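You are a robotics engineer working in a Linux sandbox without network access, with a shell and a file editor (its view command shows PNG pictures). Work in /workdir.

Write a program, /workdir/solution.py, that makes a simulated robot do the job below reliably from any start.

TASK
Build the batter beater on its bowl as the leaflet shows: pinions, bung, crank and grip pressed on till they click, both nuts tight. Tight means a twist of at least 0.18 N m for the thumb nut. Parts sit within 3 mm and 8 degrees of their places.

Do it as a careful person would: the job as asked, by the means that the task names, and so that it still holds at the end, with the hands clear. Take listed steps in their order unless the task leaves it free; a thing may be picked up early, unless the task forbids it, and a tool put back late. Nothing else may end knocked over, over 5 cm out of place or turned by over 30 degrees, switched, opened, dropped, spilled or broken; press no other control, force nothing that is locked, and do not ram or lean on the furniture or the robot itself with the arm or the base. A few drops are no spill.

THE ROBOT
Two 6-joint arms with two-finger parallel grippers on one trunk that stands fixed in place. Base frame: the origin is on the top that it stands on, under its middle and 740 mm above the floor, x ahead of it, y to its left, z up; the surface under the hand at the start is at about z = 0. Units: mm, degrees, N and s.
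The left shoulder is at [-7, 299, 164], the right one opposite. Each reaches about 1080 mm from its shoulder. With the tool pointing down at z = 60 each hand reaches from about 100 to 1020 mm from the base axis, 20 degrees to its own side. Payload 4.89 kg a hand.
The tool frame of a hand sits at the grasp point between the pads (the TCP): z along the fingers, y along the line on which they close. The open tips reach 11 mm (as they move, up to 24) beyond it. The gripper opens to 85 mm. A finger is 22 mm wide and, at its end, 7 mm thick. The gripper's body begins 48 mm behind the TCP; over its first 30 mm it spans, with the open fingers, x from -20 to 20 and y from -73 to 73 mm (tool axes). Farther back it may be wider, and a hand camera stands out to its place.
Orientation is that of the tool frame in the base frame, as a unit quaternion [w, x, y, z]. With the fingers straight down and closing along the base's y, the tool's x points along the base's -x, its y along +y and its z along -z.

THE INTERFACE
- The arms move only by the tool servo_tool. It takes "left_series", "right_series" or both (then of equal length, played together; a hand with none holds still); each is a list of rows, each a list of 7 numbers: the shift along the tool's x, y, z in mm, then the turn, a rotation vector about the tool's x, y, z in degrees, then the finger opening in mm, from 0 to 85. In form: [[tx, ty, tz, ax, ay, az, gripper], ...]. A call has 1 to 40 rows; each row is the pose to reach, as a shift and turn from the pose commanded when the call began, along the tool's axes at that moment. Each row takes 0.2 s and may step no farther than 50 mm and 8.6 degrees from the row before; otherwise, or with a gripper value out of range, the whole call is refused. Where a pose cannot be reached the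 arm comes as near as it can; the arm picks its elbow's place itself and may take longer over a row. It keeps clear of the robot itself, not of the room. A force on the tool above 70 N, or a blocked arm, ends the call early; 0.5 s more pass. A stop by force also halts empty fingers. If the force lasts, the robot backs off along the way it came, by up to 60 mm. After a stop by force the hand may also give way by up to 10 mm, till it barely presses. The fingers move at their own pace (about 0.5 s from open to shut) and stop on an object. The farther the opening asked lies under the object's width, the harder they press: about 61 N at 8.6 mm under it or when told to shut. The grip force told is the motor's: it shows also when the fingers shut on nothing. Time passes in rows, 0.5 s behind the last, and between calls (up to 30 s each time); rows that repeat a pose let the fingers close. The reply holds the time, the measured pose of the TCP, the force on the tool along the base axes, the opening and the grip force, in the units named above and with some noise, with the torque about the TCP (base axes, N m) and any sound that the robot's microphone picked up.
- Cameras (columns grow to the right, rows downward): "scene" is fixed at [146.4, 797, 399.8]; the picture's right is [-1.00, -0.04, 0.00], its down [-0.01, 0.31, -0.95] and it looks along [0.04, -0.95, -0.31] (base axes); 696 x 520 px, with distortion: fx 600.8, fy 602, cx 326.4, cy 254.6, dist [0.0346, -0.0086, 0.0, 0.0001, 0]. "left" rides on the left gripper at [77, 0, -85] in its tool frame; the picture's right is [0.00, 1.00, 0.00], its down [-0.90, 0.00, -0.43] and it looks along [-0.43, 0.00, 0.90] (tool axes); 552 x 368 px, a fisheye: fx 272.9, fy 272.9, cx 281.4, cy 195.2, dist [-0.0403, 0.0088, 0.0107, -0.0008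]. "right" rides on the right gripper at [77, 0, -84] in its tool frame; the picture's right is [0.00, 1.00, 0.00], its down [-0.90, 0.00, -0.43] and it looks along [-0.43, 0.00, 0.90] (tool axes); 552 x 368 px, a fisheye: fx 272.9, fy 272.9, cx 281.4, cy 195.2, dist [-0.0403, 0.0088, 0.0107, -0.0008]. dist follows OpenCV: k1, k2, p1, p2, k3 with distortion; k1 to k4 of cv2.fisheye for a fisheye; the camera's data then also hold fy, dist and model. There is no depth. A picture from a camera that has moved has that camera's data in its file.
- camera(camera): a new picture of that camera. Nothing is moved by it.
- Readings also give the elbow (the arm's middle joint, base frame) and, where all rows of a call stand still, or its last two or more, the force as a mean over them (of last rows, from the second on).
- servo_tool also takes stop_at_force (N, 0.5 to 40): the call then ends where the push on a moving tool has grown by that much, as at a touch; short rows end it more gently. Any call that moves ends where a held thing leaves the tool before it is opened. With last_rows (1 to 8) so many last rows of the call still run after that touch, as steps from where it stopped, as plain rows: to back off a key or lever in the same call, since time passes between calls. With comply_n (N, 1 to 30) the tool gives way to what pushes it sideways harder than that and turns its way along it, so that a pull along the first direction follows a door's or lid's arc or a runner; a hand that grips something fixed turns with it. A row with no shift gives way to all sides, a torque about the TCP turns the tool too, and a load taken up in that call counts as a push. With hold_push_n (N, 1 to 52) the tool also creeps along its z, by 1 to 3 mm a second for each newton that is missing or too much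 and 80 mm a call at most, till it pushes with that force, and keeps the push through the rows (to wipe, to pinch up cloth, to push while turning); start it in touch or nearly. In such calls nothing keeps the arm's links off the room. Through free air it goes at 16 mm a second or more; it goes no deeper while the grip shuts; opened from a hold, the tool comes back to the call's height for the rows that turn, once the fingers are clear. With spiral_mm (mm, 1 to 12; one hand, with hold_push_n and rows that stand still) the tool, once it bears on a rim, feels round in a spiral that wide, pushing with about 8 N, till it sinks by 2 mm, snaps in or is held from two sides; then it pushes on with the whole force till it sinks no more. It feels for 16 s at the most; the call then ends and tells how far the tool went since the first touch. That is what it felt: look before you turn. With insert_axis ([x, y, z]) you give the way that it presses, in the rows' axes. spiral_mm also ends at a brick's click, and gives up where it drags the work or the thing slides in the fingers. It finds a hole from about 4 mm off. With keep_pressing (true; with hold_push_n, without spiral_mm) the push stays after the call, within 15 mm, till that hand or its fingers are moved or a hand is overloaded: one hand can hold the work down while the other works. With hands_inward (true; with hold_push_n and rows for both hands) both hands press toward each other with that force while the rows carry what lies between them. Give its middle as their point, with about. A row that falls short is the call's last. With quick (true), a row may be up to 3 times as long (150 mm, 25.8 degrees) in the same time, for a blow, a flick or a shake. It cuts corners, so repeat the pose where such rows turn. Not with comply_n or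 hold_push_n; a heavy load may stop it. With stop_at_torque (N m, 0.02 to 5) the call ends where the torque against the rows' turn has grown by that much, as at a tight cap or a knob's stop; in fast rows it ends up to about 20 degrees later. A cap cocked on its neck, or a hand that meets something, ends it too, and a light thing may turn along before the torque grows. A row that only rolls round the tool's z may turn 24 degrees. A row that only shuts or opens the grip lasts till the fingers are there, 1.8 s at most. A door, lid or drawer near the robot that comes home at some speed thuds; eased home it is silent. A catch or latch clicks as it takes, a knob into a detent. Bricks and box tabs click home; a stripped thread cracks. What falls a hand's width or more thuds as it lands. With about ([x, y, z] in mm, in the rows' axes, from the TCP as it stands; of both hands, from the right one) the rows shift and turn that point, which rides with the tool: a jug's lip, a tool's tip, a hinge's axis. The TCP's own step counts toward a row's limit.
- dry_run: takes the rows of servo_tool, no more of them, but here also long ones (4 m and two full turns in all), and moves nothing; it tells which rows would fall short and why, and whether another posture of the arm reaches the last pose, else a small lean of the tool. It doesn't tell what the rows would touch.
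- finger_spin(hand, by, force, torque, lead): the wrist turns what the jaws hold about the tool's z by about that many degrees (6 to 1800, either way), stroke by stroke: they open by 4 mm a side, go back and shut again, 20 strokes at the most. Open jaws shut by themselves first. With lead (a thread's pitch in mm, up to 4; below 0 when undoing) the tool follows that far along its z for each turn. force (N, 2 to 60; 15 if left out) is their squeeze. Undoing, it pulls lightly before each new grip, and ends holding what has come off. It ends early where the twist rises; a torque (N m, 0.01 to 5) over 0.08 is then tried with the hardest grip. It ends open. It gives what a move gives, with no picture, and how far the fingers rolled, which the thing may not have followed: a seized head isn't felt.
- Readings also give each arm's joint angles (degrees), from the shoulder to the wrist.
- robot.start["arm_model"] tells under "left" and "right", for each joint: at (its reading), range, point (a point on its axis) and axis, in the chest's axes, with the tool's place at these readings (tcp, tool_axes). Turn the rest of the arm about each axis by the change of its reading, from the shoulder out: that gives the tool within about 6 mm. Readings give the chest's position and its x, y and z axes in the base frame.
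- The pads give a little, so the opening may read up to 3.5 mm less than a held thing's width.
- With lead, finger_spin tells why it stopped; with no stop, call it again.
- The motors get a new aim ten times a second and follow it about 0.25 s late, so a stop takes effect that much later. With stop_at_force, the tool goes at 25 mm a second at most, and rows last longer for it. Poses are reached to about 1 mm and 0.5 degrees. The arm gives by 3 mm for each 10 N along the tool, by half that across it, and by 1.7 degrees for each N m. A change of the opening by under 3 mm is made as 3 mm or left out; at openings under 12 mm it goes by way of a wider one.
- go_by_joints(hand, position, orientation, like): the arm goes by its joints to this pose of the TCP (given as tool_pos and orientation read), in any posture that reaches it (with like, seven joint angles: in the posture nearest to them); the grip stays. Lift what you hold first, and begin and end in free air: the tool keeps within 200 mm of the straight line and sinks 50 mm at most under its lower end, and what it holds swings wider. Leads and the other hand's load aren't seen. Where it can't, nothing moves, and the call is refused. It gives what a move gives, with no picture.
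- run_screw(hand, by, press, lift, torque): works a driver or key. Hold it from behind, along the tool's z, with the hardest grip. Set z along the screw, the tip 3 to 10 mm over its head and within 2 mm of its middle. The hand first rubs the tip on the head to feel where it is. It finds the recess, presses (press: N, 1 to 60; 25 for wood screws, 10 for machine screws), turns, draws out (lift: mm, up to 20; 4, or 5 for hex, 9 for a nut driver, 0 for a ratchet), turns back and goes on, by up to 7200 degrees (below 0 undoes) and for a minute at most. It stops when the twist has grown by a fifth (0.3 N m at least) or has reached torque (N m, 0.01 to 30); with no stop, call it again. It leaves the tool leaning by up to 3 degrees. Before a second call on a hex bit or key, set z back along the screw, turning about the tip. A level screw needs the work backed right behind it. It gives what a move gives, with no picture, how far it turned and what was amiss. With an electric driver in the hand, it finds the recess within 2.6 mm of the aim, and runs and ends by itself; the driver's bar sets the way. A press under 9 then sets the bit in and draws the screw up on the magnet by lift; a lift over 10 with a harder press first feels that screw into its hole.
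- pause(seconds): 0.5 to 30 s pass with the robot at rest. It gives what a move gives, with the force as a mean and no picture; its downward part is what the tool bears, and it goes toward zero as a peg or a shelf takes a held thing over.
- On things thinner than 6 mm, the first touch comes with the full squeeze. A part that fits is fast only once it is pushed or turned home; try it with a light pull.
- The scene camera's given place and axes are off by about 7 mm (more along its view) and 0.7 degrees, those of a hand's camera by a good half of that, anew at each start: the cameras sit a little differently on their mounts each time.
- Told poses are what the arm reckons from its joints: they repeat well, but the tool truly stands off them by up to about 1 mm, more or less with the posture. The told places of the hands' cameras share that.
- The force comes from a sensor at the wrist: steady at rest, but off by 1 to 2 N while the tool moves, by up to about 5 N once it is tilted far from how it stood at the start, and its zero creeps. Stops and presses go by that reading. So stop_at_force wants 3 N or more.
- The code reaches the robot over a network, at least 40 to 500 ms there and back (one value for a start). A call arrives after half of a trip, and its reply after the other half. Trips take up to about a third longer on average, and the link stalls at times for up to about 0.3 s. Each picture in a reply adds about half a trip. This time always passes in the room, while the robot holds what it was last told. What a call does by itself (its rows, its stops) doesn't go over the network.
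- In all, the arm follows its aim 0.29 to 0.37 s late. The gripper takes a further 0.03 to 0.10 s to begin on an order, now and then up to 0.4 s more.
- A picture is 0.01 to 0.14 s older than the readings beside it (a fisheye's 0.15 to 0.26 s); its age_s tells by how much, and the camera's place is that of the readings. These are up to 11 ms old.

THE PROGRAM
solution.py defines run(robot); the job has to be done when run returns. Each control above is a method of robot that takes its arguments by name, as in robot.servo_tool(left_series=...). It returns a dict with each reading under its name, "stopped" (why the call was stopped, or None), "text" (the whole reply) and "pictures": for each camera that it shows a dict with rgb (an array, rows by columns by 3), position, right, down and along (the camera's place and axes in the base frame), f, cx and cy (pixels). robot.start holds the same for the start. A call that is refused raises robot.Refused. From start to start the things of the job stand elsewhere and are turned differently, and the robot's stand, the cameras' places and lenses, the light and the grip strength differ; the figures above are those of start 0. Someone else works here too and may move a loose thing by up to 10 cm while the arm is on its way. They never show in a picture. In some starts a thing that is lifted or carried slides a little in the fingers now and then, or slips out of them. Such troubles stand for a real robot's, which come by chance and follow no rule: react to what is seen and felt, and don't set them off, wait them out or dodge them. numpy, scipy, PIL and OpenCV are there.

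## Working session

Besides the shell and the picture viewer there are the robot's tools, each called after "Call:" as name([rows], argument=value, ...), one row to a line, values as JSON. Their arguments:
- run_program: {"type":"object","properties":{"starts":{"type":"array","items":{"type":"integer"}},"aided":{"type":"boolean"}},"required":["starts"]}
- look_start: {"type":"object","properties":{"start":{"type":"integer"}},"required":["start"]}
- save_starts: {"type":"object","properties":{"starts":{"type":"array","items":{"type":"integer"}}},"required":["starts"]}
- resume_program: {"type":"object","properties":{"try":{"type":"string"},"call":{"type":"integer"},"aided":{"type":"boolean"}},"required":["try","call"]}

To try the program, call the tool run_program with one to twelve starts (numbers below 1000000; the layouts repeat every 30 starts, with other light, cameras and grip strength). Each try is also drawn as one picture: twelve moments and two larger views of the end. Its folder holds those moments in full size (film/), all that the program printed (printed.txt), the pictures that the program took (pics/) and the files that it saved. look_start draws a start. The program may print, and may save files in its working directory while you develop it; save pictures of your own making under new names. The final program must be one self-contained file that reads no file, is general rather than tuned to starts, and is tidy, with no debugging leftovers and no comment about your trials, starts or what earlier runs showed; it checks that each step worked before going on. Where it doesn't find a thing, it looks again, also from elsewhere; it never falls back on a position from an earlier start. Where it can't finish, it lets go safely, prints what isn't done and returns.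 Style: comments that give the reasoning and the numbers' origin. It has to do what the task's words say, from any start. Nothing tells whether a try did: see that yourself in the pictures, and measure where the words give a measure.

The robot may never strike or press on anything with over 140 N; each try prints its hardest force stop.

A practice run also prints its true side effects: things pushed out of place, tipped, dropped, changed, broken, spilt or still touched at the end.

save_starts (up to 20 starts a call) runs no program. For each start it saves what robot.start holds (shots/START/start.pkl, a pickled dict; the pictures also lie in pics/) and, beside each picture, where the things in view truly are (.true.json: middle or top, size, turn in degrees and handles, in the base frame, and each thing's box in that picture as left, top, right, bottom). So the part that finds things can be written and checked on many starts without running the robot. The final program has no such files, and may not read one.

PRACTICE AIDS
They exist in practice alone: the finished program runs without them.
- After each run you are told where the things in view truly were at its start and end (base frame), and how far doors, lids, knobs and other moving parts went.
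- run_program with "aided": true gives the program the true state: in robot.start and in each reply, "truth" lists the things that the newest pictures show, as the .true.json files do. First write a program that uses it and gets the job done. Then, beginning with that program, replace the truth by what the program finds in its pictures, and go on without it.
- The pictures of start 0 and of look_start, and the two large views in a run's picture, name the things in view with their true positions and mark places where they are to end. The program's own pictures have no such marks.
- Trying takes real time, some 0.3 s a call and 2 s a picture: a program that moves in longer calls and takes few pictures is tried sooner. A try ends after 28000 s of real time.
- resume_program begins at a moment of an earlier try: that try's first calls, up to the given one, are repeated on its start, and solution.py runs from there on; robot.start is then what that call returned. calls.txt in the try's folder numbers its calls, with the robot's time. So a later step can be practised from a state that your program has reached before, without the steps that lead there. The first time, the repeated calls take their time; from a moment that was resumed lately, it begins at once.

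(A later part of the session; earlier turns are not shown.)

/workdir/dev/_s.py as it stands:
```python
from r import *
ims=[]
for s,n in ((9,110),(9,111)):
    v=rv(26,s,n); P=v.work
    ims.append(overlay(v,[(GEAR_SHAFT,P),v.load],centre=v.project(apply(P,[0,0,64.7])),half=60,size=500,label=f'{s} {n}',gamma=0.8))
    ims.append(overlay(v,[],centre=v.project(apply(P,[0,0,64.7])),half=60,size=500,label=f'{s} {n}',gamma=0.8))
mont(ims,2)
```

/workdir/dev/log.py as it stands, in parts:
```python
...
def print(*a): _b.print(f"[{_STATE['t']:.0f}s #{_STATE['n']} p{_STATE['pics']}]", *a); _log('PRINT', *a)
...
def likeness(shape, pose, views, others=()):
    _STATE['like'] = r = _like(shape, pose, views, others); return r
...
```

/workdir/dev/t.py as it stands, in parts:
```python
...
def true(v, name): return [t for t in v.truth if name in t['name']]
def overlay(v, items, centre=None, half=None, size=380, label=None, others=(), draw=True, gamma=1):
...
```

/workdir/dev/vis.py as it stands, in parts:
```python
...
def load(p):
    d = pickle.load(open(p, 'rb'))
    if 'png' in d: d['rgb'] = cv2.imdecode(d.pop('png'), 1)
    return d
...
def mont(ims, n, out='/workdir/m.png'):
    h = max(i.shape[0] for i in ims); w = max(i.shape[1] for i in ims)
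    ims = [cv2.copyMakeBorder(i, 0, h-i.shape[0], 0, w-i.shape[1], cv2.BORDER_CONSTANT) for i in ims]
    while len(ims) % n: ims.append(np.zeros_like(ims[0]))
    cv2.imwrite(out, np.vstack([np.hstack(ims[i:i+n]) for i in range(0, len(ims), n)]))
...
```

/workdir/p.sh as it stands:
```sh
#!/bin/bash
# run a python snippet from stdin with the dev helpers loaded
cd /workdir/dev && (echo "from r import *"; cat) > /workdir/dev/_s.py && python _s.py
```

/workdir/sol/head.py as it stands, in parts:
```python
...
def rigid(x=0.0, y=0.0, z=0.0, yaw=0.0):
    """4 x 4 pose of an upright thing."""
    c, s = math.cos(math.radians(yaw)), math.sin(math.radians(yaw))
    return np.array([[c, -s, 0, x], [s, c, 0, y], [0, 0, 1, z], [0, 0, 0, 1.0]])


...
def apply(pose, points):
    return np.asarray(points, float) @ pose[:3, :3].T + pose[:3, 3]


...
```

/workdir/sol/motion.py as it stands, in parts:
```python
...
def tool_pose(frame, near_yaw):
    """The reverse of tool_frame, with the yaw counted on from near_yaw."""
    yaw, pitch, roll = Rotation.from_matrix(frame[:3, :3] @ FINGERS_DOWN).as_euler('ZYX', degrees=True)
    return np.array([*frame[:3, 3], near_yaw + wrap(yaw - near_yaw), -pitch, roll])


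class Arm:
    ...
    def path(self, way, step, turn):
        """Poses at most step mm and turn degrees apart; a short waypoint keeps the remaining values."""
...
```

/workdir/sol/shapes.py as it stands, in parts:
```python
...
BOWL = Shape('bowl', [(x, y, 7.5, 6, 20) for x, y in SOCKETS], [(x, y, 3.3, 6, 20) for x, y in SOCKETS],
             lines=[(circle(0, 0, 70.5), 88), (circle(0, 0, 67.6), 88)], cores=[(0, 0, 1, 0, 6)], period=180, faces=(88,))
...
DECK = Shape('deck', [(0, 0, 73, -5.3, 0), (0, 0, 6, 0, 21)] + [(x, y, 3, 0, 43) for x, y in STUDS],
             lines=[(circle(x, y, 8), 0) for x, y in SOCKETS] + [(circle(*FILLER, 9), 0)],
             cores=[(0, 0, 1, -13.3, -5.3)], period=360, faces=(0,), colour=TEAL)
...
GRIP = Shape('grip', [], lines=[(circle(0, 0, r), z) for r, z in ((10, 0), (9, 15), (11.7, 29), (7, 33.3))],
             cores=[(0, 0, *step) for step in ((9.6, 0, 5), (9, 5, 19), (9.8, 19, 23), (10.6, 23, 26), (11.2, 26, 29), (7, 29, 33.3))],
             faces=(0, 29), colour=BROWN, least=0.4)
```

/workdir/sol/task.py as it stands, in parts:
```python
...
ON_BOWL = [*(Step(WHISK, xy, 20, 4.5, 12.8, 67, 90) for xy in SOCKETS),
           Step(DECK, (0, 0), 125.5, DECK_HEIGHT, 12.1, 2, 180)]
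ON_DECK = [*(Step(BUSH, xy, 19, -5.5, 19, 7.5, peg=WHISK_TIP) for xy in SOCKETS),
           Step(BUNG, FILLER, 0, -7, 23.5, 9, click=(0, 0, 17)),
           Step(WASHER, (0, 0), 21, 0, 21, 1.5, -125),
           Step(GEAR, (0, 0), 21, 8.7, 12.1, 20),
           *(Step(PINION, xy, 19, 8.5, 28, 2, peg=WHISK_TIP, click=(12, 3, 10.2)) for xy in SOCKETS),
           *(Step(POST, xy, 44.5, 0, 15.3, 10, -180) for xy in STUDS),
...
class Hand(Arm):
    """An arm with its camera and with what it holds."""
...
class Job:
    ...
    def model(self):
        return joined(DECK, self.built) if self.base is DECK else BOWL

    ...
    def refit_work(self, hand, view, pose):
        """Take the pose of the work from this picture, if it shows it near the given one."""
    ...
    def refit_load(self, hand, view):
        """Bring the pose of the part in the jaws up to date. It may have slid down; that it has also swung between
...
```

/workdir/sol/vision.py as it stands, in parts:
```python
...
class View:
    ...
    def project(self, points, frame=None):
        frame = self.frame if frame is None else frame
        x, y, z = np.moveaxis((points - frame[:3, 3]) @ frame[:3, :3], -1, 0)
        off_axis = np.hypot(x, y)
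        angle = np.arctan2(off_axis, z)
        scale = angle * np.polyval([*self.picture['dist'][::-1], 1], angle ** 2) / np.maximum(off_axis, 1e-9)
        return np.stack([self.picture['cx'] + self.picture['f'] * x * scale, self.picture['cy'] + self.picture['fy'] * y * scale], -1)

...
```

View /workdir/m.png

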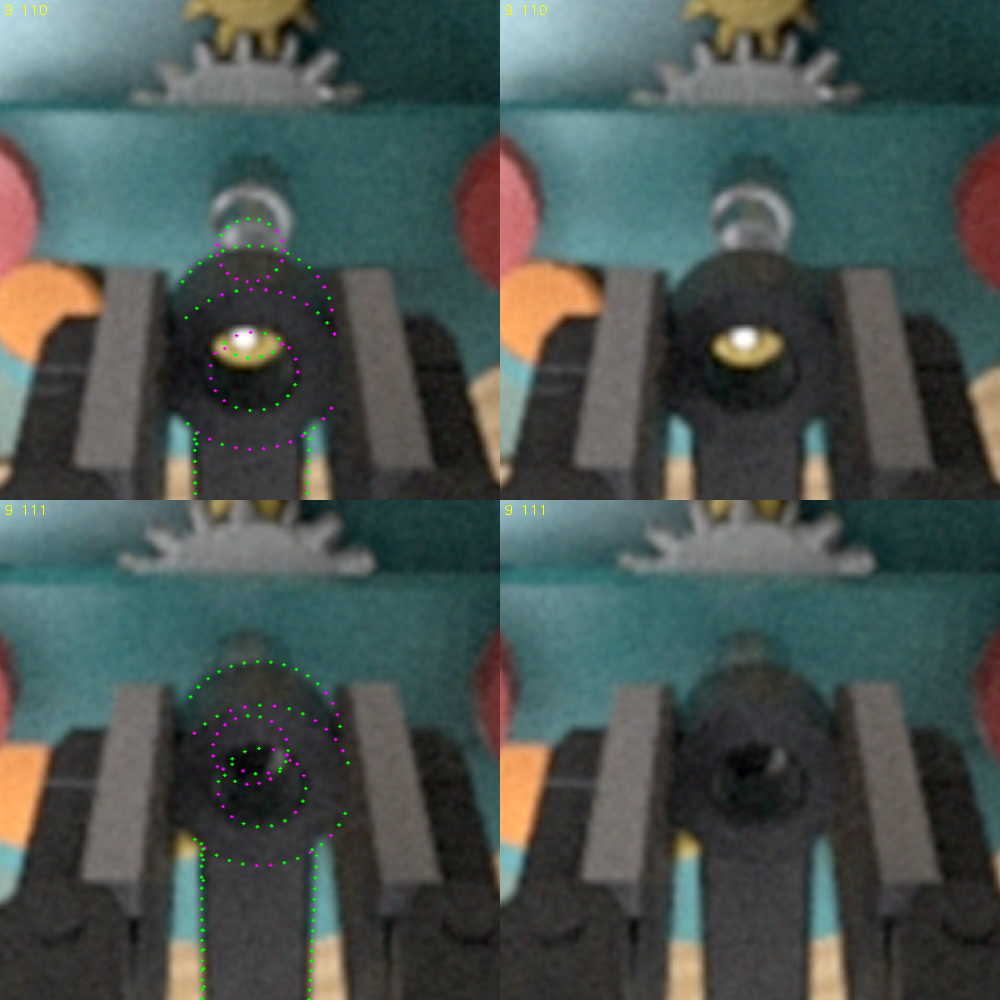

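```bash
cd /workdir && awk '/==== crank/{c++} c>=1' runs/026_start4/log.txt | grep -v "lined" | cut -c1-200 | awk '/^  l/{ if (ins && !/STOP/) next } /-- insert/{ins=1} /^\*|====/{ins=0} {print}' | head -150
```

```text
==== crank (0, 0) t=1169 #632
-- take
  dry every row is in reach
* grasp [-90.8  -0. ]
  l 1173s #634 [258.2, -130.8, 106.7, -90.8, -0.1, 0.2] err [0.2, -0.4, 0.7, -0.0, -0.1, 0.2] F [-0.2, 0.3, 0.7] Mz -0.01 gap 34.0 0.1 {'opening': 35.2}  
  pic p102 #635
  l 1176s #636 [257.6, -130.0, 66.9, -89.4, -0.1, 0.1] err [0.2, 0.1, 0.9, 0.1, -0.1, 0.1] F [-0.3, 0.1, 1.0] Mz 0.01 gap 34.0 0.0 {'stop_at_force': 6}  
  l 1179s #637 [257.6, -130.0, 36.5, -89.4, -0.2, 0.1] err [0.2, 0.1, 0.5, 0.1, -0.2, 0.1] F [0.0, 0.1, 0.9] Mz 0.0 gap 34.0 0.1 {'stop_at_force': 5}  
  l 1180s #638 [257.6, -130.1, 36.6, -89.4, -0.2, 0.1] err [] F [-0.2, 0.0, 0.9] Mz 0.0 gap 34.0 0.0   
  pic p103 #639
  l 1182s #640 [257.1, -129.4, 37.4, -89.4, -0.1, 0.1] err [-0.2, 0.1, -0.1, -0.0, -0.1, 0.1] F [0.1, 0.3, 0.7] Mz -0.01 gap 34.0 0.1   
  l 1184s #641 [257.2, -129.5, 37.2, -89.4, -0.2, 0.1] err [] F [-0.4, -0.1, 1.0] Mz 0.0 gap 19.2 48.2 {'opening': 0}  
  l 1185s #642 [257.4, -129.7, 62.4, -89.4, -0.2, 0.1] err [0.1, -0.2, -0.1] F [-0.2, 0.3, -0.1] Mz -0.01 gap 19.2 48.2   
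-- approach
  l 1189s #643 [168.9, 46.3, 208.8, -96.3, 0.0, -0.2] err [-0.1, 0.8, -0.7, -0.3, 0.1, -0.2] F [0.0, -0.1, 0.2] Mz 0.0 gap 19.2 47.8   
  pic p104 #644
* held [-0.12, -0.28, -25.15, -0.19, 0.09, -90.44] like 0.63
* work False [168.86, 45.33, 94.01, -0.09, 0.09, -6.04] like 0.25 [([168.0, 39.0, 109.0], -103.0, 0)]
-- find_work
  l 1196s #645 [190.0, -50.0, 253.6, -89.8, 0.2, -0.0] err [0.0, 0.0, -0.3, 0.2, 0.2, -0.0] F [-0.4, 0.7, 0.6] Mz 0.0 gap 19.2 47.3   
  pic p105 #646
* work True [167.6, 39.44, 93.65, -0.01, 0.06, -13.46] like 0.70 [([168.0, 39.0, 109.0], -103.0, 0)]
  l 1228s #647 [167.3, 39.7, 208.5, -103.0, -0.5, 0.1] err [-0.1, 0.2, -0.0, 0.0, -0.3, 0.1] F [-0.3, 0.1, 0.5] Mz -0.01 gap 18.8 48.5   
  pic p106 #648
* held [-0.12, -0.19, -25.4, -0.19, 0.09, -90.25] like 0.66
* work True [167.66, 39.35, 94.11, -0.16, 0.1, -13.51] like 0.69 [([168.0, 39.0, 109.0], -103.0, 0)]
* peg [0.22 0.36] [0.34]
  l 1234s #649 [168.2, 40.3, 200.1, -103.5, -0.1, -0.2] err [0.2, 0.3, -0.1, -0.2, -0.1, -0.2] F [-0.4, 0.2, 0.7] Mz 0.02 gap 18.8 47.8   
  l 1235s #650 [168.4, 40.1, 189.7, -103.5, -0.1, -0.2] err [0.4, 0.1, 0.5, -0.2, -0.1, -0.2] F [-0.1, 0.2, 0.7] Mz 0.01 gap 18.8 47.9 {'stop_at_force': 5}  
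  l 1237s #651 [168.4, 40.1, 189.8, -103.5, -0.1, -0.2] err [] F [-0.3, 0.1, 0.6] Mz 0.03 gap 18.8 48.1   
  pic p107 #652
* held [-0.12, 0.11, -26.01, -0.19, 0.09, -90.14] like 0.70
* work True [167.73, 39.33, 93.92, -0.2, 0.08, -13.55] like 0.70 [([168.0, 39.0, 109.0], -103.0, 0)]
-- insert
  l 1246s #654 [168.2, 40.0, 174.3, -103.5, 0.2, 0.3] err [-0.1, 0.1, 4.8] F [-0.3, 0.5, 1.4] Mz 0.04 gap 18.8 47.3 {'stop_at_force': 4} {'stopped in row 1': 'force'} STOP
* inserted crank height 54.4 seat 52.5
  l 1247s #655 [168.2, 40.0, 174.2, -103.5, 0.2, 0.3] err [] F [-0.4, 0.3, 0.5] Mz 0.03 gap 27.2 0.0 {'opening': 26.8}  
  l 1248s #656 [168.4, 40.0, 189.1, -103.5, 0.2, 0.3] err [0.1, 0.1, -0.2] F [-0.2, -0.1, -0.1] Mz 0.01 gap 27.2 0.0   
  l 1250s #657 [162.4, 15.7, 228.8, -103.5, 0.2, 0.3] err [-0.1, 0.1, -0.4, -0.1, 0.2, 0.3] F [-0.4, 0.4, 0.2] Mz -0.01 gap 27.2 0.1   
  pic p108 #658
* work True [167.71, 39.46, 94.06, -0.03, 0.02, -13.5] like 0.71 [([168.0, 39.0, 109.0], -103.0, 0)]
* seat crank [0.22, 0.26, 54.19, 0.0, 0.0, 1.35] like 0.69 [([163.0, 16.0, 159.0], -103.0, 0)]
-- press
  l 1259s #659 [168.0, 40.0, 196.7, -103.5, 0.2, 0.1] err [-0.1, 0.2, 0.1, 0.0, 0.2, 0.1] F [-0.1, -0.1, 0.6] Mz 0.01 gap 12.0 0.1 {'opening': 12}  
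  l 1261s #660 [167.8, 40.1, 192.7, -103.5, 0.2, 0.3] err [-0.3, 0.3, 0.1] F [0.0, 0.1, 0.7] Mz 0.02 gap 12.0 0.1   
  l 1263s #661 [167.9, 39.8, 185.0, -103.5, 0.2, 0.3] err [-0.2, -0.0, 3.4] F [-0.1, -0.3, 1.1] Mz 0.01 gap 12.0 0.1 {'stop_at_force': 4} {'stopped in row 6': 'force'} STOP
  l 1265s #662 [168.2, 39.3, 184.6, -103.5, 0.2, 0.0] err [] F [-0.3, 0.4, 13.1] Mz 0.01 gap 12.0 0.4 {'hold_push_n': 15}  
  l 1267s #663 [168.3, 38.5, 184.4, -103.5, 0.2, 0.0] err [] F [-1.8, 1.9, 25.7] Mz 0.01 gap 12.4 0.9 {'hold_push_n': 25}  
  l 1269s #664 [168.8, 38.7, 183.4, -103.5, 0.3, -0.1] err [] F [-4.8, 2.8, 36.1] Mz 0.0 gap 12.8 3.5 {'hold_push_n': 35} {'heard': 'snap'} 
  l 1270s #665 [167.6, 40.1, 188.2, -103.5, 0.0, -0.2] err [-0.5, 0.3, -0.2] F [0.0, -0.2, 0.3] Mz 0.0 gap 12.0 0.1   
==== grip (0, -48.3) t=1270 #665
-- take
  dry every row is in reach
* grasp [-90.  -0.]
  l 1274s #667 [184.4, -187.7, 118.0, -90.1, -0.2, 0.1] err [-0.5, 0.4, 0.0, -0.1, -0.2, 0.1] F [-0.3, 0.2, 0.8] Mz 0.01 gap 40.0 0.0 {'opening': 39.6}  
  pic p109 #668
  l 1277s #669 [184.7, -187.9, 78.2, -90.1, -0.1, 0.1] err [-0.0, 0.3, 0.2, -0.1, -0.1, 0.1] F [0.1, 0.1, 0.8] Mz 0.02 gap 40.0 0.1 {'stop_at_force': 6}  
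  l 1280s #670 [184.7, -187.6, 47.7, -90.1, -0.2, 0.1] err [-0.0, 0.6, -0.3, -0.1, -0.2, 0.1] F [-0.3, 0.0, 0.9] Mz 0.01 gap 40.0 0.1 {'stop_at_force': 5}  
  l 1281s #671 [184.7, -187.6, 47.8, -90.1, -0.2, 0.1] err [] F [-0.3, 0.1, 1.0] Mz 0.02 gap 40.0 0.0   
  pic p110 #672
  l 1283s #673 [185.2, -188.4, 48.0, -90.2, 0.2, -0.2] err [0.4, -0.1, -0.4, -0.2, 0.2, -0.2] F [-0.4, 0.1, 0.9] Mz 0.01 gap 40.0 0.0   
  l 1285s #674 [185.3, -188.4, 48.1, -90.2, 0.2, -0.2] err [] F [-0.1, -0.1, 1.1] Mz 0.01 gap 23.6 47.6 {'opening': 0}  
  l 1286s #675 [185.3, -188.2, 73.3, -90.2, 0.2, -0.2] err [0.5, 0.1, -0.1] F [0.2, 0.0, -0.1] Mz -0.02 gap 23.2 47.2   
-- approach
  l 1289s #676 [156.5, -7.7, 232.1, -103.6, 0.0, -0.3] err [-0.1, -0.0, -1.0, -0.1, -0.1, -0.1] F [-0.1, -0.5, 0.5] Mz 0.0 gap 23.2 47.6   
  pic p111 #677
* held [0.27, -0.23, -39.4, 0.09, -0.19, -90.0] like 0.09
* work True [167.75, 39.1, 93.57, -0.14, -0.01, -13.5] like 0.67 [([168.0, 39.0, 109.0], -103.0, 0)]
* peg [0.08 0.93] [0.37]
  l 1298s #678 [157.3, -7.0, 225.5, -103.6, 0.0, -0.3] err [0.6, -0.2, 0.1, -0.1, -0.2, -0.1] F [-0.4, -0.5, 0.7] Mz 0.03 gap 23.2 47.3   
  l 1300s #679 [157.1, -7.0, 214.1, -103.6, 0.0, -0.3] err [0.4, -0.1, -0.3, -0.1, -0.2, -0.1] F [-0.5, -0.3, 0.7] Mz -0.01 gap 23.2 47.5 {'stop_at_force': 5}  
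  l 1301s #680 [157.1, -6.9, 214.2, -103.6, 0.0, -0.3] err [] F [-0.3, -0.3, 0.7] Mz 0.0 gap 23.2 47.8   
  pic p112 #681
* held [0.28, -0.13, -48.62, 0.09, -0.19, -90.0] like 0.07
* work True [167.97, 39.52, 93.81, -0.14, 0.04, -13.48] like 0.68 [([168.0, 39.0, 109.0], -103.0, 0)]
-- insert
  l 1314s #684 [157.9, -6.7, 210.7, -103.6, 0.3, -0.9] err [0.8, -0.2, 10.2] F [0.0, 0.1, 1.5] Mz 0.0 gap 23.2 48.3 {'stop_at_force': 4} {'stopped in row 9': 'force'} STOP
  l 1318s #687 [157.5, -6.6, 210.8, -103.6, 0.5, -0.5] err [0.6, -0.4, 10.3] F [0.0, 0.1, 1.6] Mz 0.02 gap 23.2 48.2 {'stop_at_force': 4} {'stopped in row 4': 'force'} STOP
  l 1322s #690 [157.8, -7.1, 210.5, -103.6, 0.9, -0.1] err [0.8, -0.0, 9.4] F [-0.3, -0.7, 2.2] Mz 0.02 gap 23.2 47.8 {'stop_at_force': 4} {'stopped in row 4': 'force'} STOP
  l 1326s #693 [157.6, -6.1, 210.8, -103.6, 0.5, 0.2] err [-0.1, -0.0, 10.3] F [-0.1, -0.2, 1.5] Mz 0.0 gap 23.2 47.0 {'stop_at_force': 4} {'stopped in row 4': 'force'} STOP
  l 1330s #696 [156.8, -6.3, 210.6, -103.6, 0.5, 0.1] err [0.5, 0.2, 10.0] F [-0.2, -0.1, 1.9] Mz 0.0 gap 23.2 48.1 {'stop_at_force': 4} {'stopped in row 4': 'force'} STOP
  l 1334s #699 [158.2, -6.7, 210.5, -103.6, 1.4, -0.5] err [0.4, 0.4, 10.1] F [0.2, -0.1, 1.9] Mz 0.0 gap 23.2 47.9 {'stop_at_force': 4} {'stopped in row 4': 'force'} STOP
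  l 1339s #702 [157.8, -5.1, 210.5, -103.6, 1.4, -0.4] err [0.7, 0.3, 10.0] F [0.0, -0.6, 2.1] Mz 0.0 gap 23.2 47.5 {'stop_at_force': 4} {'stopped in row 4': 'force'} STOP
  l 1343s #705 [157.1, -7.4, 210.6, -103.6, 0.6, -0.5] err [0.7, -0.0, 9.8] F [-0.3, -0.2, 1.6] Mz 0.0 gap 23.2 47.9 {'stop_at_force': 4} {'stopped in row 4': 'force'} STOP
  l 1347s #708 [158.7, -6.2, 210.7, -103.6, 0.6, -0.5] err [0.4, 0.2, 10.4] F [-0.3, -0.4, 2.0] Mz -0.01 gap 23.2 48.0 {'stop_at_force': 4} {'stopped in row 4': 'force'} STOP
  l 1350s #710 [156.4, -5.9, 210.6, -103.6, 0.2, -0.1] err [0.3, -0.1, 9.9] F [0.1, -0.2, 1.8] Mz 0.0 gap 23.2 47.4 {'stop_at_force': 4} {'stopped in row 4': 'force'} STOP
  l 1354s #713 [158.3, -7.7, 210.5, -103.6, 0.9, -0.7] err [0.9, 0.1, 10.0] F [-0.5, -0.3, 2.1] Mz 0.01 gap 23.2 47.7 {'stop_at_force': 4} {'stopped in row 4': 'force'} STOP
  l 1358s #716 [158.4, -5.2, 210.5, -103.6, 0.5, -0.5] err [0.5, 0.1, 10.2] F [-0.2, 0.1, 2.2] Mz -0.01 gap 23.2 47.6 {'stop_at_force': 4} {'stopped in row 4': 'force'} STOP
  l 1362s #719 [155.4, -6.8, 210.5, -103.6, 1.4, -0.2] err [-0.3, -0.3, 10.2] F [-0.2, 0.1, 1.1] Mz -0.01 gap 23.2 47.6 {'stop_at_force': 4} {'stopped in row 4': 'force'} STOP
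  l 1366s #722 [158.1, -7.4, 210.6, -103.6, 0.3, 0.6] err [-0.4, -0.2, 9.9] F [-0.1, 0.0, 1.6] Mz -0.01 gap 23.2 48.0 {'stop_at_force': 4} {'stopped in row 4': 'force'} STOP
  l 1369s #724 [156.2, -5.7, 210.7, -103.6, 0.3, -0.1] err [-0.4, -0.6, 10.3] F [-0.2, -0.4, 1.9] Mz 0.0 gap 23.2 47.0 {'stop_at_force': 4} {'stopped in row 4': 'force'} STOP
  l 1374s #727 [156.3, -8.9, 209.4, -103.6, 1.4, 0.1] err [-0.3, -0.9, 8.6] F [0.0, -0.4, 1.0] Mz 0.0 gap 23.2 48.0 {'stop_at_force': 4} {'stopped in row 4': 'force'} STOP
PRINT Trying again: the grip did not go on.
==== grip (0, -48.3) t=1374 #727
-- approach
  l 1375s #728 [157.2, -7.0, 244.3, -103.6, 0.3, -0.1] err [0.3, 0.3, 0.5, -0.2, 0.1, 0.1] F [-0.2, -0.4, 0.0] Mz -0.01 gap 23.2 48.0   
  pic p113 #729
* held [0.33, -0.26, -48.34, 0.09, -0.19, -90.0] like 0.10
* work True [167.79, 39.35, 93.51, -0.13, -0.05, -13.3] like 0.66 [([168.0, 39.0, 109.0], -103.0, 0)]
* peg [2.09 1.48] [0.45]
  l 1382s #730 [158.0, -6.4, 234.6, -103.1, 0.3, -0.1] err [-0.9, 0.2, 0.3, 0.2, 0.1, 0.0] F [-0.2, -0.4, 0.9] Mz 0.01 gap 23.2 47.4   
  l 1384s #731 [158.5, -7.1, 223.4, -103.1, 0.3, -0.1] err [-0.4, -0.5, 0.1, 0.2, 0.1, 0.0] F [0.0, -0.2, 0.6] Mz 0.02 gap 23.2 47.6 {'stop_at_force': 5}  
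  l 1386s #732 [158.5, -7.0, 223.4, -103.1, 0.3, -0.1] err [] F [-0.3, 0.0, 0.6] Mz 0.02 gap 23.2 47.6   
  pic p114 #733
* held [0.27, -0.33, -37.1, 0.09, -0.19, -90.0] like 0.13
* work True [167.97, 39.43, 93.69, -0.14, -0.05, -13.41] like 0.66 [([168.0, 39.0, 109.0], -103.0, 0)]
-- insert
  l 1396s #736 [158.2, -6.8, 210.6, -103.1, 0.1, 0.7] err [-0.7, -0.3, 22.3] F [0.0, 0.0, 1.7] Mz 0.02 gap 23.2 48.3 {'stop_at_force': 4} {'stopped in row 3': 'force'} STOP
  l 1399s #738 [158.6, -6.6, 210.4, -103.1, 0.3, -0.1] err [-0.0, -0.5, 21.0] F [0.1, -0.1, 1.7] Mz -0.02 gap 23.2 47.1 {'stop_at_force': 4} {'stopped in row 4': 'force'} STOP
  l 1402s #740 [158.7, -7.3, 210.7, -103.1, 0.3, -0.1] err [-0.1, -0.3, 22.1] F [-0.1, -0.3, 1.9] Mz -0.02 gap 23.2 47.7 {'stop_at_force': 4} {'stopped in row 4': 'force'} STOP
  l 1406s #743 [159.4, -6.8, 210.7, -103.1, -0.2, -0.7] err [-0.0, -0.8, 21.6] F [0.0, -0.3, 1.9] Mz -0.02 gap 23.2 48.2 {'stop_at_force': 4} {'stopped in row 4': 'force'} STOP
  l 1410s #746 [158.2, -6.9, 210.3, -103.1, 1.7, -0.8] err [0.2, -0.5, 21.5] F [-0.1, -0.2, 2.1] Mz 0.0 gap 23.2 47.9 {'stop_at_force': 4} {'stopped in row 4': 'force'} STOP
  l 1413s #748 [159.9, -7.2, 210.6, -103.1, 0.2, -0.1] err [0.4, -0.1, 21.8] F [0.0, -0.4, 1.9] Mz 0.0 gap 23.2 47.9 {'stop_at_force': 4} {'stopped in row 4': 'force'} STOP
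  l 1417s #751 [159.4, -5.0, 210.6, -103.1, 1.5, -0.5] err [0.6, 0.3, 21.6] F [-0.2, -0.6, 2.1] Mz 0.02 gap 23.2 48.1 {'stop_at_force': 4} {'stopped in row 4': 'force'} STOP
  l 1421s #754 [158.3, -7.3, 211.7, -103.1, 1.1, 0.5] err [0.2, -0.0, 23.0] F [-0.7, -1.2, 1.6] Mz -0.01 gap 23.2 48.5 {'stop_at_force': 4} {'stopped in row 3': 'force'} STOP
  l 1424s #756 [160.3, -6.7, 212.6, -103.1, 0.4, -0.3] err [0.2, -0.4, 23.6] F [-0.3, -0.3, 0.4] Mz 0.01 gap 23.2 48.1 {'stop_at_force': 4} {'stopped in row 3': 'force'} STOP
  l 1428s #759 [157.5, -5.6, 210.6, -103.1, 0.6, 0.8] err [-0.4, 0.1, 21.5] F [-0.4, -0.7, 1.0] Mz 0.0 gap 23.2 47.9 {'stop_at_force': 4} {'stopped in row 5': 'force'} STOP
  l 1434s #762 [159.0, -7.9, 195.9, -103.1, 1.0, 0.5] err [-0.1, -0.1, 7.0] F [-0.5, -0.4, 1.3] Mz 0.0 gap 23.2 47.6 {'stop_at_force': 4} {'stopped in row 1': 'force'} STOP
  l 1438s #765 [158.7, -7.9, 196.1, -103.1, 0.6, 0.8] err [-0.2, -0.5, 7.0] F [-0.8, -0.8, 0.9] Mz -0.01 gap 23.2 48.2 {'stop_at_force': 4} {'stopped in row 4': 'force'} STOP
  l 1442s #768 [158.9, -8.5, 195.4, -103.1, 1.0, 0.5] err [-0.2, -0.1, 6.2] F [-0.4, -0.2, 1.4] Mz 0.02 gap 23.2 47.7 {'stop_at_force': 4} {'stopped in row 4': 'force'} STOP
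  l 1445s #770 [159.9, -8.3, 195.8, -103.1, 0.4, -0.4] err [0.2, -1.0, 6.8] F [0.0, -0.8, 1.2] Mz -0.01 gap 23.2 47.0 {'stop_at_force': 4} {'stopped in row 4': 'force'} STOP
  l 1450s #773 [158.2, -7.9, 195.4, -103.1, 1.4, 0.2] err [-0.1, -0.5, 6.3] F [0.1, -0.1, 1.9] Mz -0.03 gap 23.2 47.9 {'stop_at_force': 4} {'stopped in row 4': 'force'} STOP
  l 1454s #776 [159.8, -8.9, 195.5, -103.1, 0.7, 0.2] err [0.0, -0.4, 6.4] F [-0.3, -0.3, 1.6] Mz -0.01 gap 23.2 47.6 {'stop_at_force': 4} {'stopped in row 4': 'force'} STOP
  l 1457s #778 [159.5, -7.5, 195.7, -103.1, 0.7, -0.2] err [0.4, -0.7, 6.6] F [-0.7, -0.6, 1.0] Mz 0.0 gap 23.2 47.7 {'stop_at_force': 4} {'stopped in row 4': 'force'} STOP
  l 1461s #781 [158.1, -9.0, 195.2, -103.1, 0.2, 0.1] err [-0.3, -0.4, 6.4] F [-0.4, -0.1, 2.1] Mz 0.0 gap 23.2 48.0 {'stop_at_force': 4} {'stopped in row 5': 'force'} STOP
  l 1465s #784 [159.6, -8.8, 195.6, -103.1, -0.1, 0.4] err [-0.7, -1.1, 6.8] F [-0.5, -0.7, 1.3] Mz 0.0 gap 23.2 48.1 {'stop_at_force': 4} {'stopped in row 3': 'force'} STOP
  l 1468s #786 [158.3, -7.5, 195.4, -103.1, 0.4, -0.0] err [0.2, -0.4, 6.1] F [-0.3, -0.7, 1.6] Mz -0.01 gap 23.2 48.1 {'stop_at_force': 4} {'stopped in row 4': 'force'} STOP
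  l 1472s #789 [159.7, -9.4, 195.3, -103.1, -0.3, -0.8] err [0.3, -0.3, 6.3] F [-0.4, 0.2, 2.2] Mz -0.01 gap 23.2 47.8 {'stop_at_force': 4} {'stopped in row 4': 'force'} STOP
  l 1476s #792 [159.7, -7.2, 195.5, -103.1, 0.1, 0.2] err [-0.2, -0.6, 6.6] F [-0.4, -0.5, 1.1] Mz -0.02 gap 23.2 47.7 {'stop_at_force': 4} {'stopped in row 4': 'force'} STOP
  l 1481s #795 [157.5, -8.3, 195.3, -103.1, -0.5, -0.6] err [-0.3, -0.1, 6.2] F [-0.3, 0.0, 2.4] Mz 0.02 gap 23.2 47.6 {'stop_at_force': 4} {'stopped in row 5': 'force'} STOP
  l 1484s #797 [160.4, -8.6, 195.3, -103.1, 0.2, -0.5] err [-0.1, -0.1, 6.4] F [-0.5, -0.1, 2.2] Mz -0.01 gap 23.2 47.9 {'stop_at_force': 4} {'stopped in row 4': 'force'} STOP
  l 1487s #799 [159.0, -6.8, 195.3, -103.1, 0.2, -0.5] err [0.4, -0.5, 6.2] F [-0.4, -0.2, 2.1] Mz -0.01 gap 23.2 47.4 {'stop_at_force': 4} {'stopped in row 4': 'force'} STOP
  l 1491s #802 [158.7, -9.9, 195.3, -103.1, -0.1, -0.2] err [0.1, -0.6, 6.3] F [-0.2, 0.2, 2.2] Mz -0.01 gap 23.2 47.5 {'stop_at_force': 4} {'stopped in row 4': 'force'} STOP
PRINT Trying again: the grip did not go on.
==== grip (0, -48.3) t=1491 #802
-- approach
  l 1493s #803 [156.5, -6.5, 231.9, -103.1, 0.4, -0.3] err [0.0, 0.9, -0.3, 0.3, 0.1, -0.1] F [-0.1, -0.3, 0.4] Mz -0.03 gap 23.2 48.4   
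  pic p115 #804
* held [0.28, -0.13, -39.83, 0.09, -0.19, -90.0] like 0.18
* work True [168.45, 42.2, 93.57, -0.16, -0.01, -13.17] like 0.58 [([169.0, 42.0, 109.0], -103.0, 0)]
* peg [0. 0.] []
  l 1499s #805 [157.5, -4.9, 225.7, -103.1, 0.5, -0.3] err [0.0, -0.2, -0.1, 0.1, 0.3, -0.1] F [-0.4, -0.7, 0.9] Mz 0.0 gap 23.2 47.8   
  l 1501s #806 [157.2, -4.5, 214.5, -103.1, 0.4, -0.2] err [-0.3, 0.2, -0.3, 0.1, 0.2, -0.0] F [-0.6, -0.3, 0.9] Mz 0.01 gap 23.2 48.3 {'stop_at_force': 5}  
  l 1503s #807 [157.2, -4.5, 214.5, -103.1, 0.5, -0.3] err [] F [-0.6, -0.4, 0.8] Mz 0.0 gap 23.2 47.7   
  pic p116 #808
* held [0.36, -0.05, -47.25, 0.09, -0.19, -90.0] like 0.14
* work True [168.59, 41.91, 93.81, -0.19, -0.06, -13.23] like 0.62 [([169.0, 42.0, 109.0], -103.0, 0)]
-- insert
* inserted grip height 58.0 seat 61
  l 1516s #812 [157.9, -5.2, 199.2, -103.1, 0.2, -0.7] err [] F [-0.2, -0.5, 1.0] Mz 0.0 gap 32.0 0.1 {'opening': 31.2} {'heard': 'thud'} 
```

```bash
/workdir/p.sh <<'E'
ims=[]
for s,n in ((4,109),(4,110),(4,111),(4,112),(14,116),(14,117),(14,118),(14,119)):
    try: v=rv(26,s,n)
    except Exception as e: print(e); continue
    print(s,n,v.d['load'], true(v,'grip'))
    ims.append(tip(v,half=70,size=400,items=[v.load] if v.load else [],label=f'{s} {n}',dz=35))
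mont(ims,4)
E
grep -n "pic\|====" /workdir/runs/026_start14/log.txt | tail -12
```

```text
4 109 None []
4 110 None []
4 111 grip []
4 112 grip []
14 116 crank []
14 117 crank []
14 118 crank []
14 119 crank []
950:  pic p117 #697
1016:==== crank (0, 0) t=1358 #742
1019:  pic p118 #744
1026:  pic p119 #748
1038:  pic p120 #755
1048:==== grip (0, -48.3) t=1398 #761
1053:  pic p121 #764
1057:  pic p122 #768
1062:  pic p123 #772
1069:  pic p124 #776
1108:  pic p125 #803
1118:  pic p126 #810
```

View /workdir/m.png

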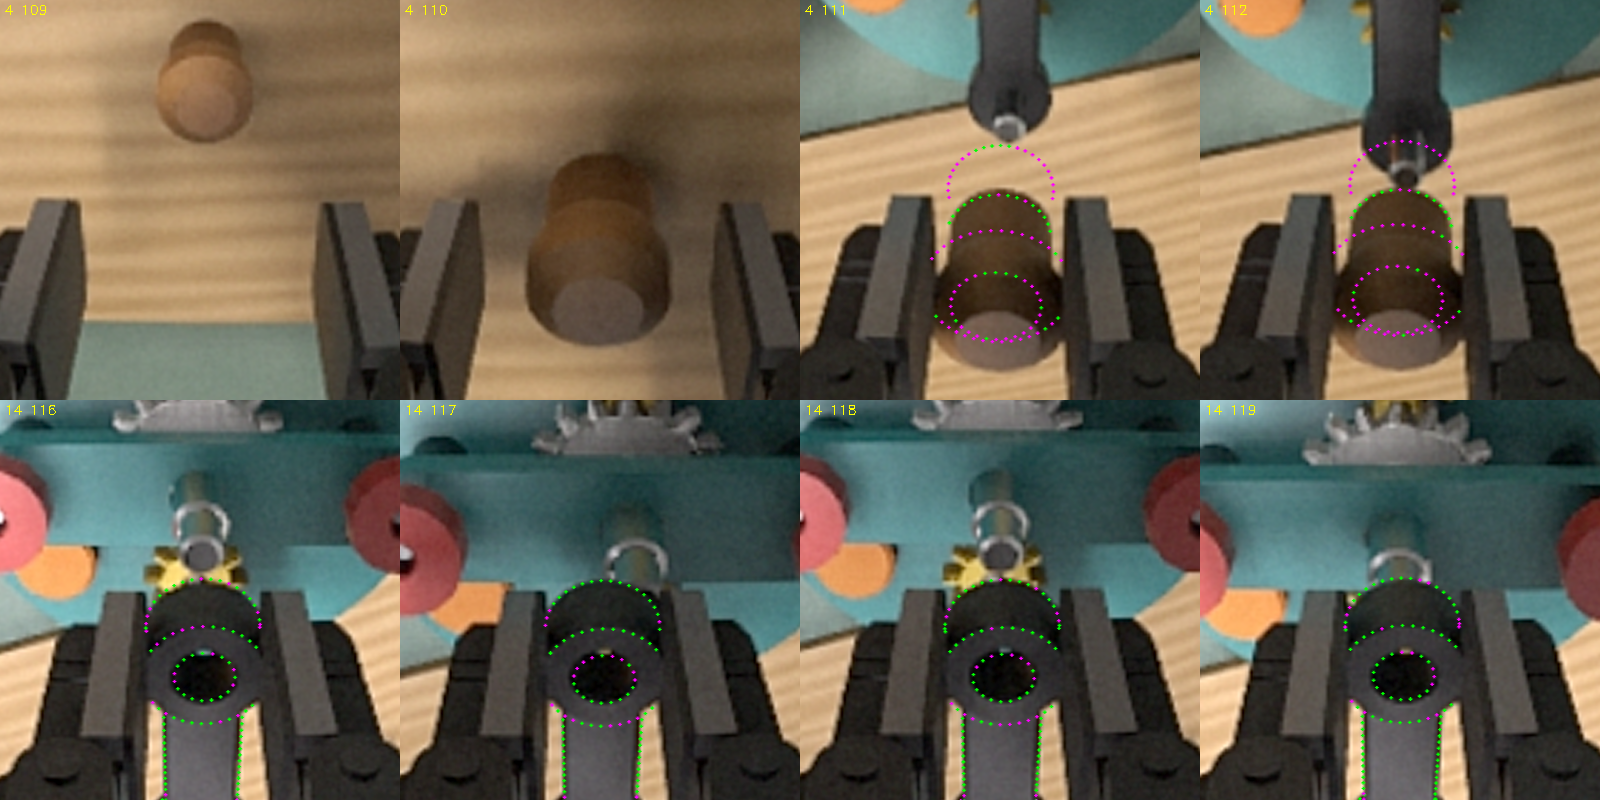

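```bash
/workdir/p.sh <<'E'
ims=[]
for s,n,P in ((4,110,rigid(185.3,-188.4,10)),(4,111,None),(14,122,None),(14,123,None)):
    v=rv(26,s,n)
    if P is None:
        P=rigid(*v.tool[:2,3],v.tool[2,3]-38.1)
    print(s,n,v.d['load'],[ (t['name'],t['centre'],t['size']) for t in v.truth if 'grip' in t['name'] or 'knob' in t['name']], likeness(GRIP,P,[v]))
    c=v.project(apply(P,[0,0,16]))
    ims.append(overlay(v,[(GRIP,P)],centre=c,half=42,size=400,label=f'{s} {n}',gamma=.7))
    ims.append(overlay(v,[],centre=c,half=42,size=400,label=f'{s} {n}',gamma=.7))
mont(ims,4)
print([t['name'] for t in rv(26,4,109).truth])
E
```

```text
4 110 None [] 0.541529
4 111 grip [] 0.15900804
14 122 None [] 0.60453427
14 123 grip [] 0.5034783
['whisking bowl', 'wire whisk head', 'wire whisk head', 'gear deck', 'beater bush', 'bridge post', 'beater bush', 'bridge post', 'gear washer', 'drive gear', 'gear bridge', 'small pinion', 'thumb nut', 'small pinion', 'thumb nut', 'beater crank']
```

View /workdir/m.png

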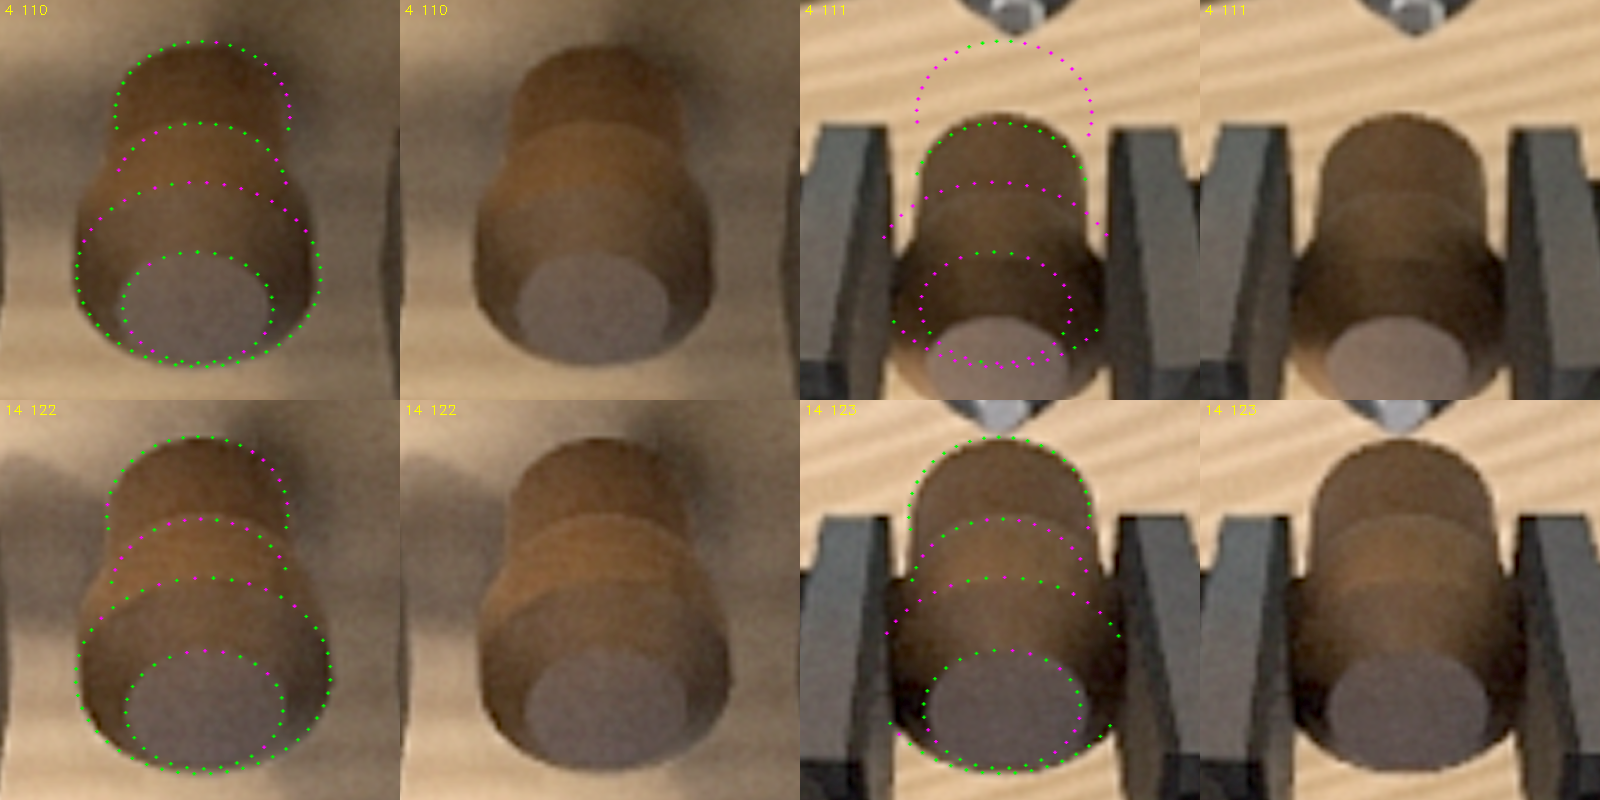

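```bash
cd /workdir && head -12 runs/026_start14/calls.txt; ls -la --time-style=full-iso runs/026_start14/p00[0-3].pkl runs/026_start14/p12[0-6].pkl | cut -c24-; cat runs/026_start14/printed.txt; ps aux --sort=-%cpu | head -5 | cut -c1-200; free -m
```

```text
1 1.4 s servo_tool
2 2.6 s servo_tool
3 8.6 s servo_tool
4 13.1 s servo_tool
5 16.1 s servo_tool
6 16.4 s camera
7 19.3 s servo_tool
8 19.7 s camera
9 22.6 s servo_tool
10 23.0 s camera
11 26.1 s servo_tool
12 26.5 s camera
t 256482 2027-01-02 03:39:51.977072672 +0000 runs/026_start14/p000.pkl
t 263500 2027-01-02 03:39:56.289008406 +0000 runs/026_start14/p001.pkl
t 265740 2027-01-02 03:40:00.287364836 +0000 runs/026_start14/p002.pkl
t 261767 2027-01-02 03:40:04.263289500 +0000 runs/026_start14/p003.pkl
t 348040 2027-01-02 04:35:07.863954778 +0000 runs/026_start14/p120.pkl
t 319720 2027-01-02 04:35:55.354117385 +0000 runs/026_start14/p121.pkl
t 307984 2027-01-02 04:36:02.266507699 +0000 runs/026_start14/p122.pkl
t 347888 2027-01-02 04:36:11.095214764 +0000 runs/026_start14/p123.pkl
t 349996 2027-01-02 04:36:29.145318184 +0000 runs/026_start14/p124.pkl
t 343827 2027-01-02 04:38:43.469072480 +0000 runs/026_start14/p125.pkl
t 336956 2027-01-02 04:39:28.086199973 +0000 runs/026_start14/p126.pkl
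[235s #127 p37] Trying again: the bush was no longer there.
[554s #326 p76] Trying again: the post was no longer there.
[1358s #742 p118] Trying again: the crank did not go on.
[1488s #810 p127] The batter beater is built.
USER       PID %CPU %MEM    VSZ   RSS TTY      STAT START   TIME COMMAND
root         1  0.2  0.3  65412 13328 ?        S<Ll Jan01   0:58 /process_api --firecracker-init --addr 0.0.0.0:2024 --max-ws-buffer-size 32768 --block-local-connections --log-vsock-port 5002 --contro
root      5071  0.1  0.0      0     0 ?        I    04:53   0:00 [kdamond.0]
root      4635  0.0  0.0      0     0 ?        I    03:38   0:00 [kworker/0:2-virtio_vsock]
               total        used        free      shared  buff/cache   available
Mem:            3984         300        3681          13         228        3683
Swap:              0           0           0
```

```bash
/workdir/p.sh <<'E'
import cProfile, pstats, io
class H: pass
def mk(v):
    j=Job.__new__(Job); j.base=DECK if v.d['base']=='deck' else BOWL; j.work=v.work; j.built=v.built
    h=Hand.__new__(Hand); h.frame=v.tool; h.pose=tool_pose(v.tool,-135); h.load=None
    if v.load:
        h.load=next(s for s in ON_BOWL+ON_DECK if s.shape is v.load[0]); h.held=h.taken=v.d['held']
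    return j,h
for n in (10,24,45,80,100,106,111):
    v=rv(26,4,n); j,h=mk(v)
    t=time.process_time(); j.refit_work(h,v,j.work); a=time.process_time()-t
    t=time.process_time()
    if h.load: j.refit_load(h,v)
    print(n,v.d['load'],len(v.built),len(v.model.points),len(v.model.solids),'work %.2f load %.2f'%(a,time.process_time()-t))
v=rv(26,4,106); j,h=mk(v)
pr=cProfile.Profile(); pr.enable(); j.refit_work(h,v,j.work); j.refit_load(h,v); pr.disable()
s=io.StringIO(); pstats.Stats(pr,stream=s).sort_stats('tottime').print_stats(8); print(s.getvalue()[:2000])
E
```

```text
10 None 0 424 3 work 0.03 load 0.00
24 None 2 424 3 work 0.02 load 0.00
45 None 1 624 7 work 0.05 load 0.00
80 None 8 1418 22 work 0.50 load 0.00
100 thumb nut 11 2164 49 work 2.64 load 0.05
106 crank 12 2360 51 work 3.24 load 0.10
111 grip 13 2664 64 work 4.90 load 0.04
         199838 function calls in 3.495 seconds

   Ordered by: internal time
   List reduced from 166 to 8 due to restriction <8>

   ncalls  tottime  percall  cumtime  percall filename:lineno(function)
      169    1.816    0.011    3.314    0.020 <string>:221(hides)
     2494    1.333    0.001    1.333    0.001 {method 'reduce' of 'numpy.ufunc' objects}
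      137    0.018    0.000    3.340    0.024 <string>:206(edges)
      173    0.014    0.000    0.014    0.000 {remap}
      137    0.012    0.000    0.035    0.000 <string>:338(shows)
      513    0.012    0.000    0.029    0.000 <string>:326(project)
```

```bash
cd /workdir && python - <<'E'
import os,re,numpy as np
for s in (16,4,14,9):
    d=f'runs/026_start{s}'; T={int(l.split()[0]):float(l.split()[1]) for l in open(d+'/calls.txt')}
    rows=[]; step=None; last=None; acc={}
    for l in open(d+'/log.txt'):
        if l.startswith('===='): step=l[5:].split(' (')[0]
        m=re.match(r'  pic p(\d+) #(\d+)',l)
        if m:
            cur=(os.path.getmtime(f'{d}/p{m[1]}.pkl'),T.get(int(m[2]),np.nan),int(m[2]))
            if last: acc[step]=acc.get(step,0)+np.r_[np.subtract(cur,last),1]
            last=cur
    print(s,' | '.join(f'{k}: {v[0]:.0f}r {v[1]:.0f}s {v[2]:.0f}c {v[3]:.0f}p' for k,v in acc.items()))
E
```

```text
16 None: 43r 34s 20c 8p | whisk: 122r 85s 51c 13p | deck: 73r 66s 35c 11p | bush: 155r 99s 63c 13p | bung: 58r 35s 24c 5p | washer: 81r 43s 27c 5p | drive gear: 49r 32s 21c 5p | pinion: 1315r 311s 219c 16p | post: 237r 114s 70c 10p | bridge: 144r 64s 37c 8p | thumb nut: 838r 270s 163c 13p
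4 None: 48r 37s 20c 8p | whisk: 129r 91s 52c 13p | deck: 79r 70s 37c 11p | bush: 160r 103s 70c 13p | bung: 55r 35s 22c 5p | washer: 119r 53s 31c 5p | drive gear: 59r 36s 22c 5p | pinion: 149r 87s 51c 10p | post: 205r 98s 52c 10p | bridge: 106r 58s 29c 8p | thumb nut: 832r 284s 144c 13p | crank: 938r 283s 122c 7p | grip: 1006r 304s 175c 18p
14 None: 46r 36s 20c 8p | whisk: 124r 86s 50c 13p | deck: 90r 76s 42c 11p | bush: 190r 119s 72c 17p | bung: 54r 34s 22c 5p | washer: 106r 50s 31c 5p | drive gear: 54r 35s 22c 5p | pinion: 139r 84s 51c 10p | post: 238r 119s 66c 14p | bridge: 98r 56s 29c 8p | thumb nut: 970r 321s 168c 15p | crank: 1205r 350s 176c 9p | grip: 260r 106s 55c 6p
9 None: 24r 19s 12c 6p | whisk: 112r 73s 50c 13p | deck: 67r 59s 36c 11p | bush: 130r 85s 63c 13p | bung: 54r 31s 24c 5p | washer: 84r 41s 29c 5p | drive gear: 50r 29s 22c 5p | pinion: 157r 76s 55c 10p | post: 156r 84s 52c 10p | bridge: 90r 50s 29c 8p | thumb nut: 749r 244s 164c 13p | crank: 1517r 477s 287c 18p
```

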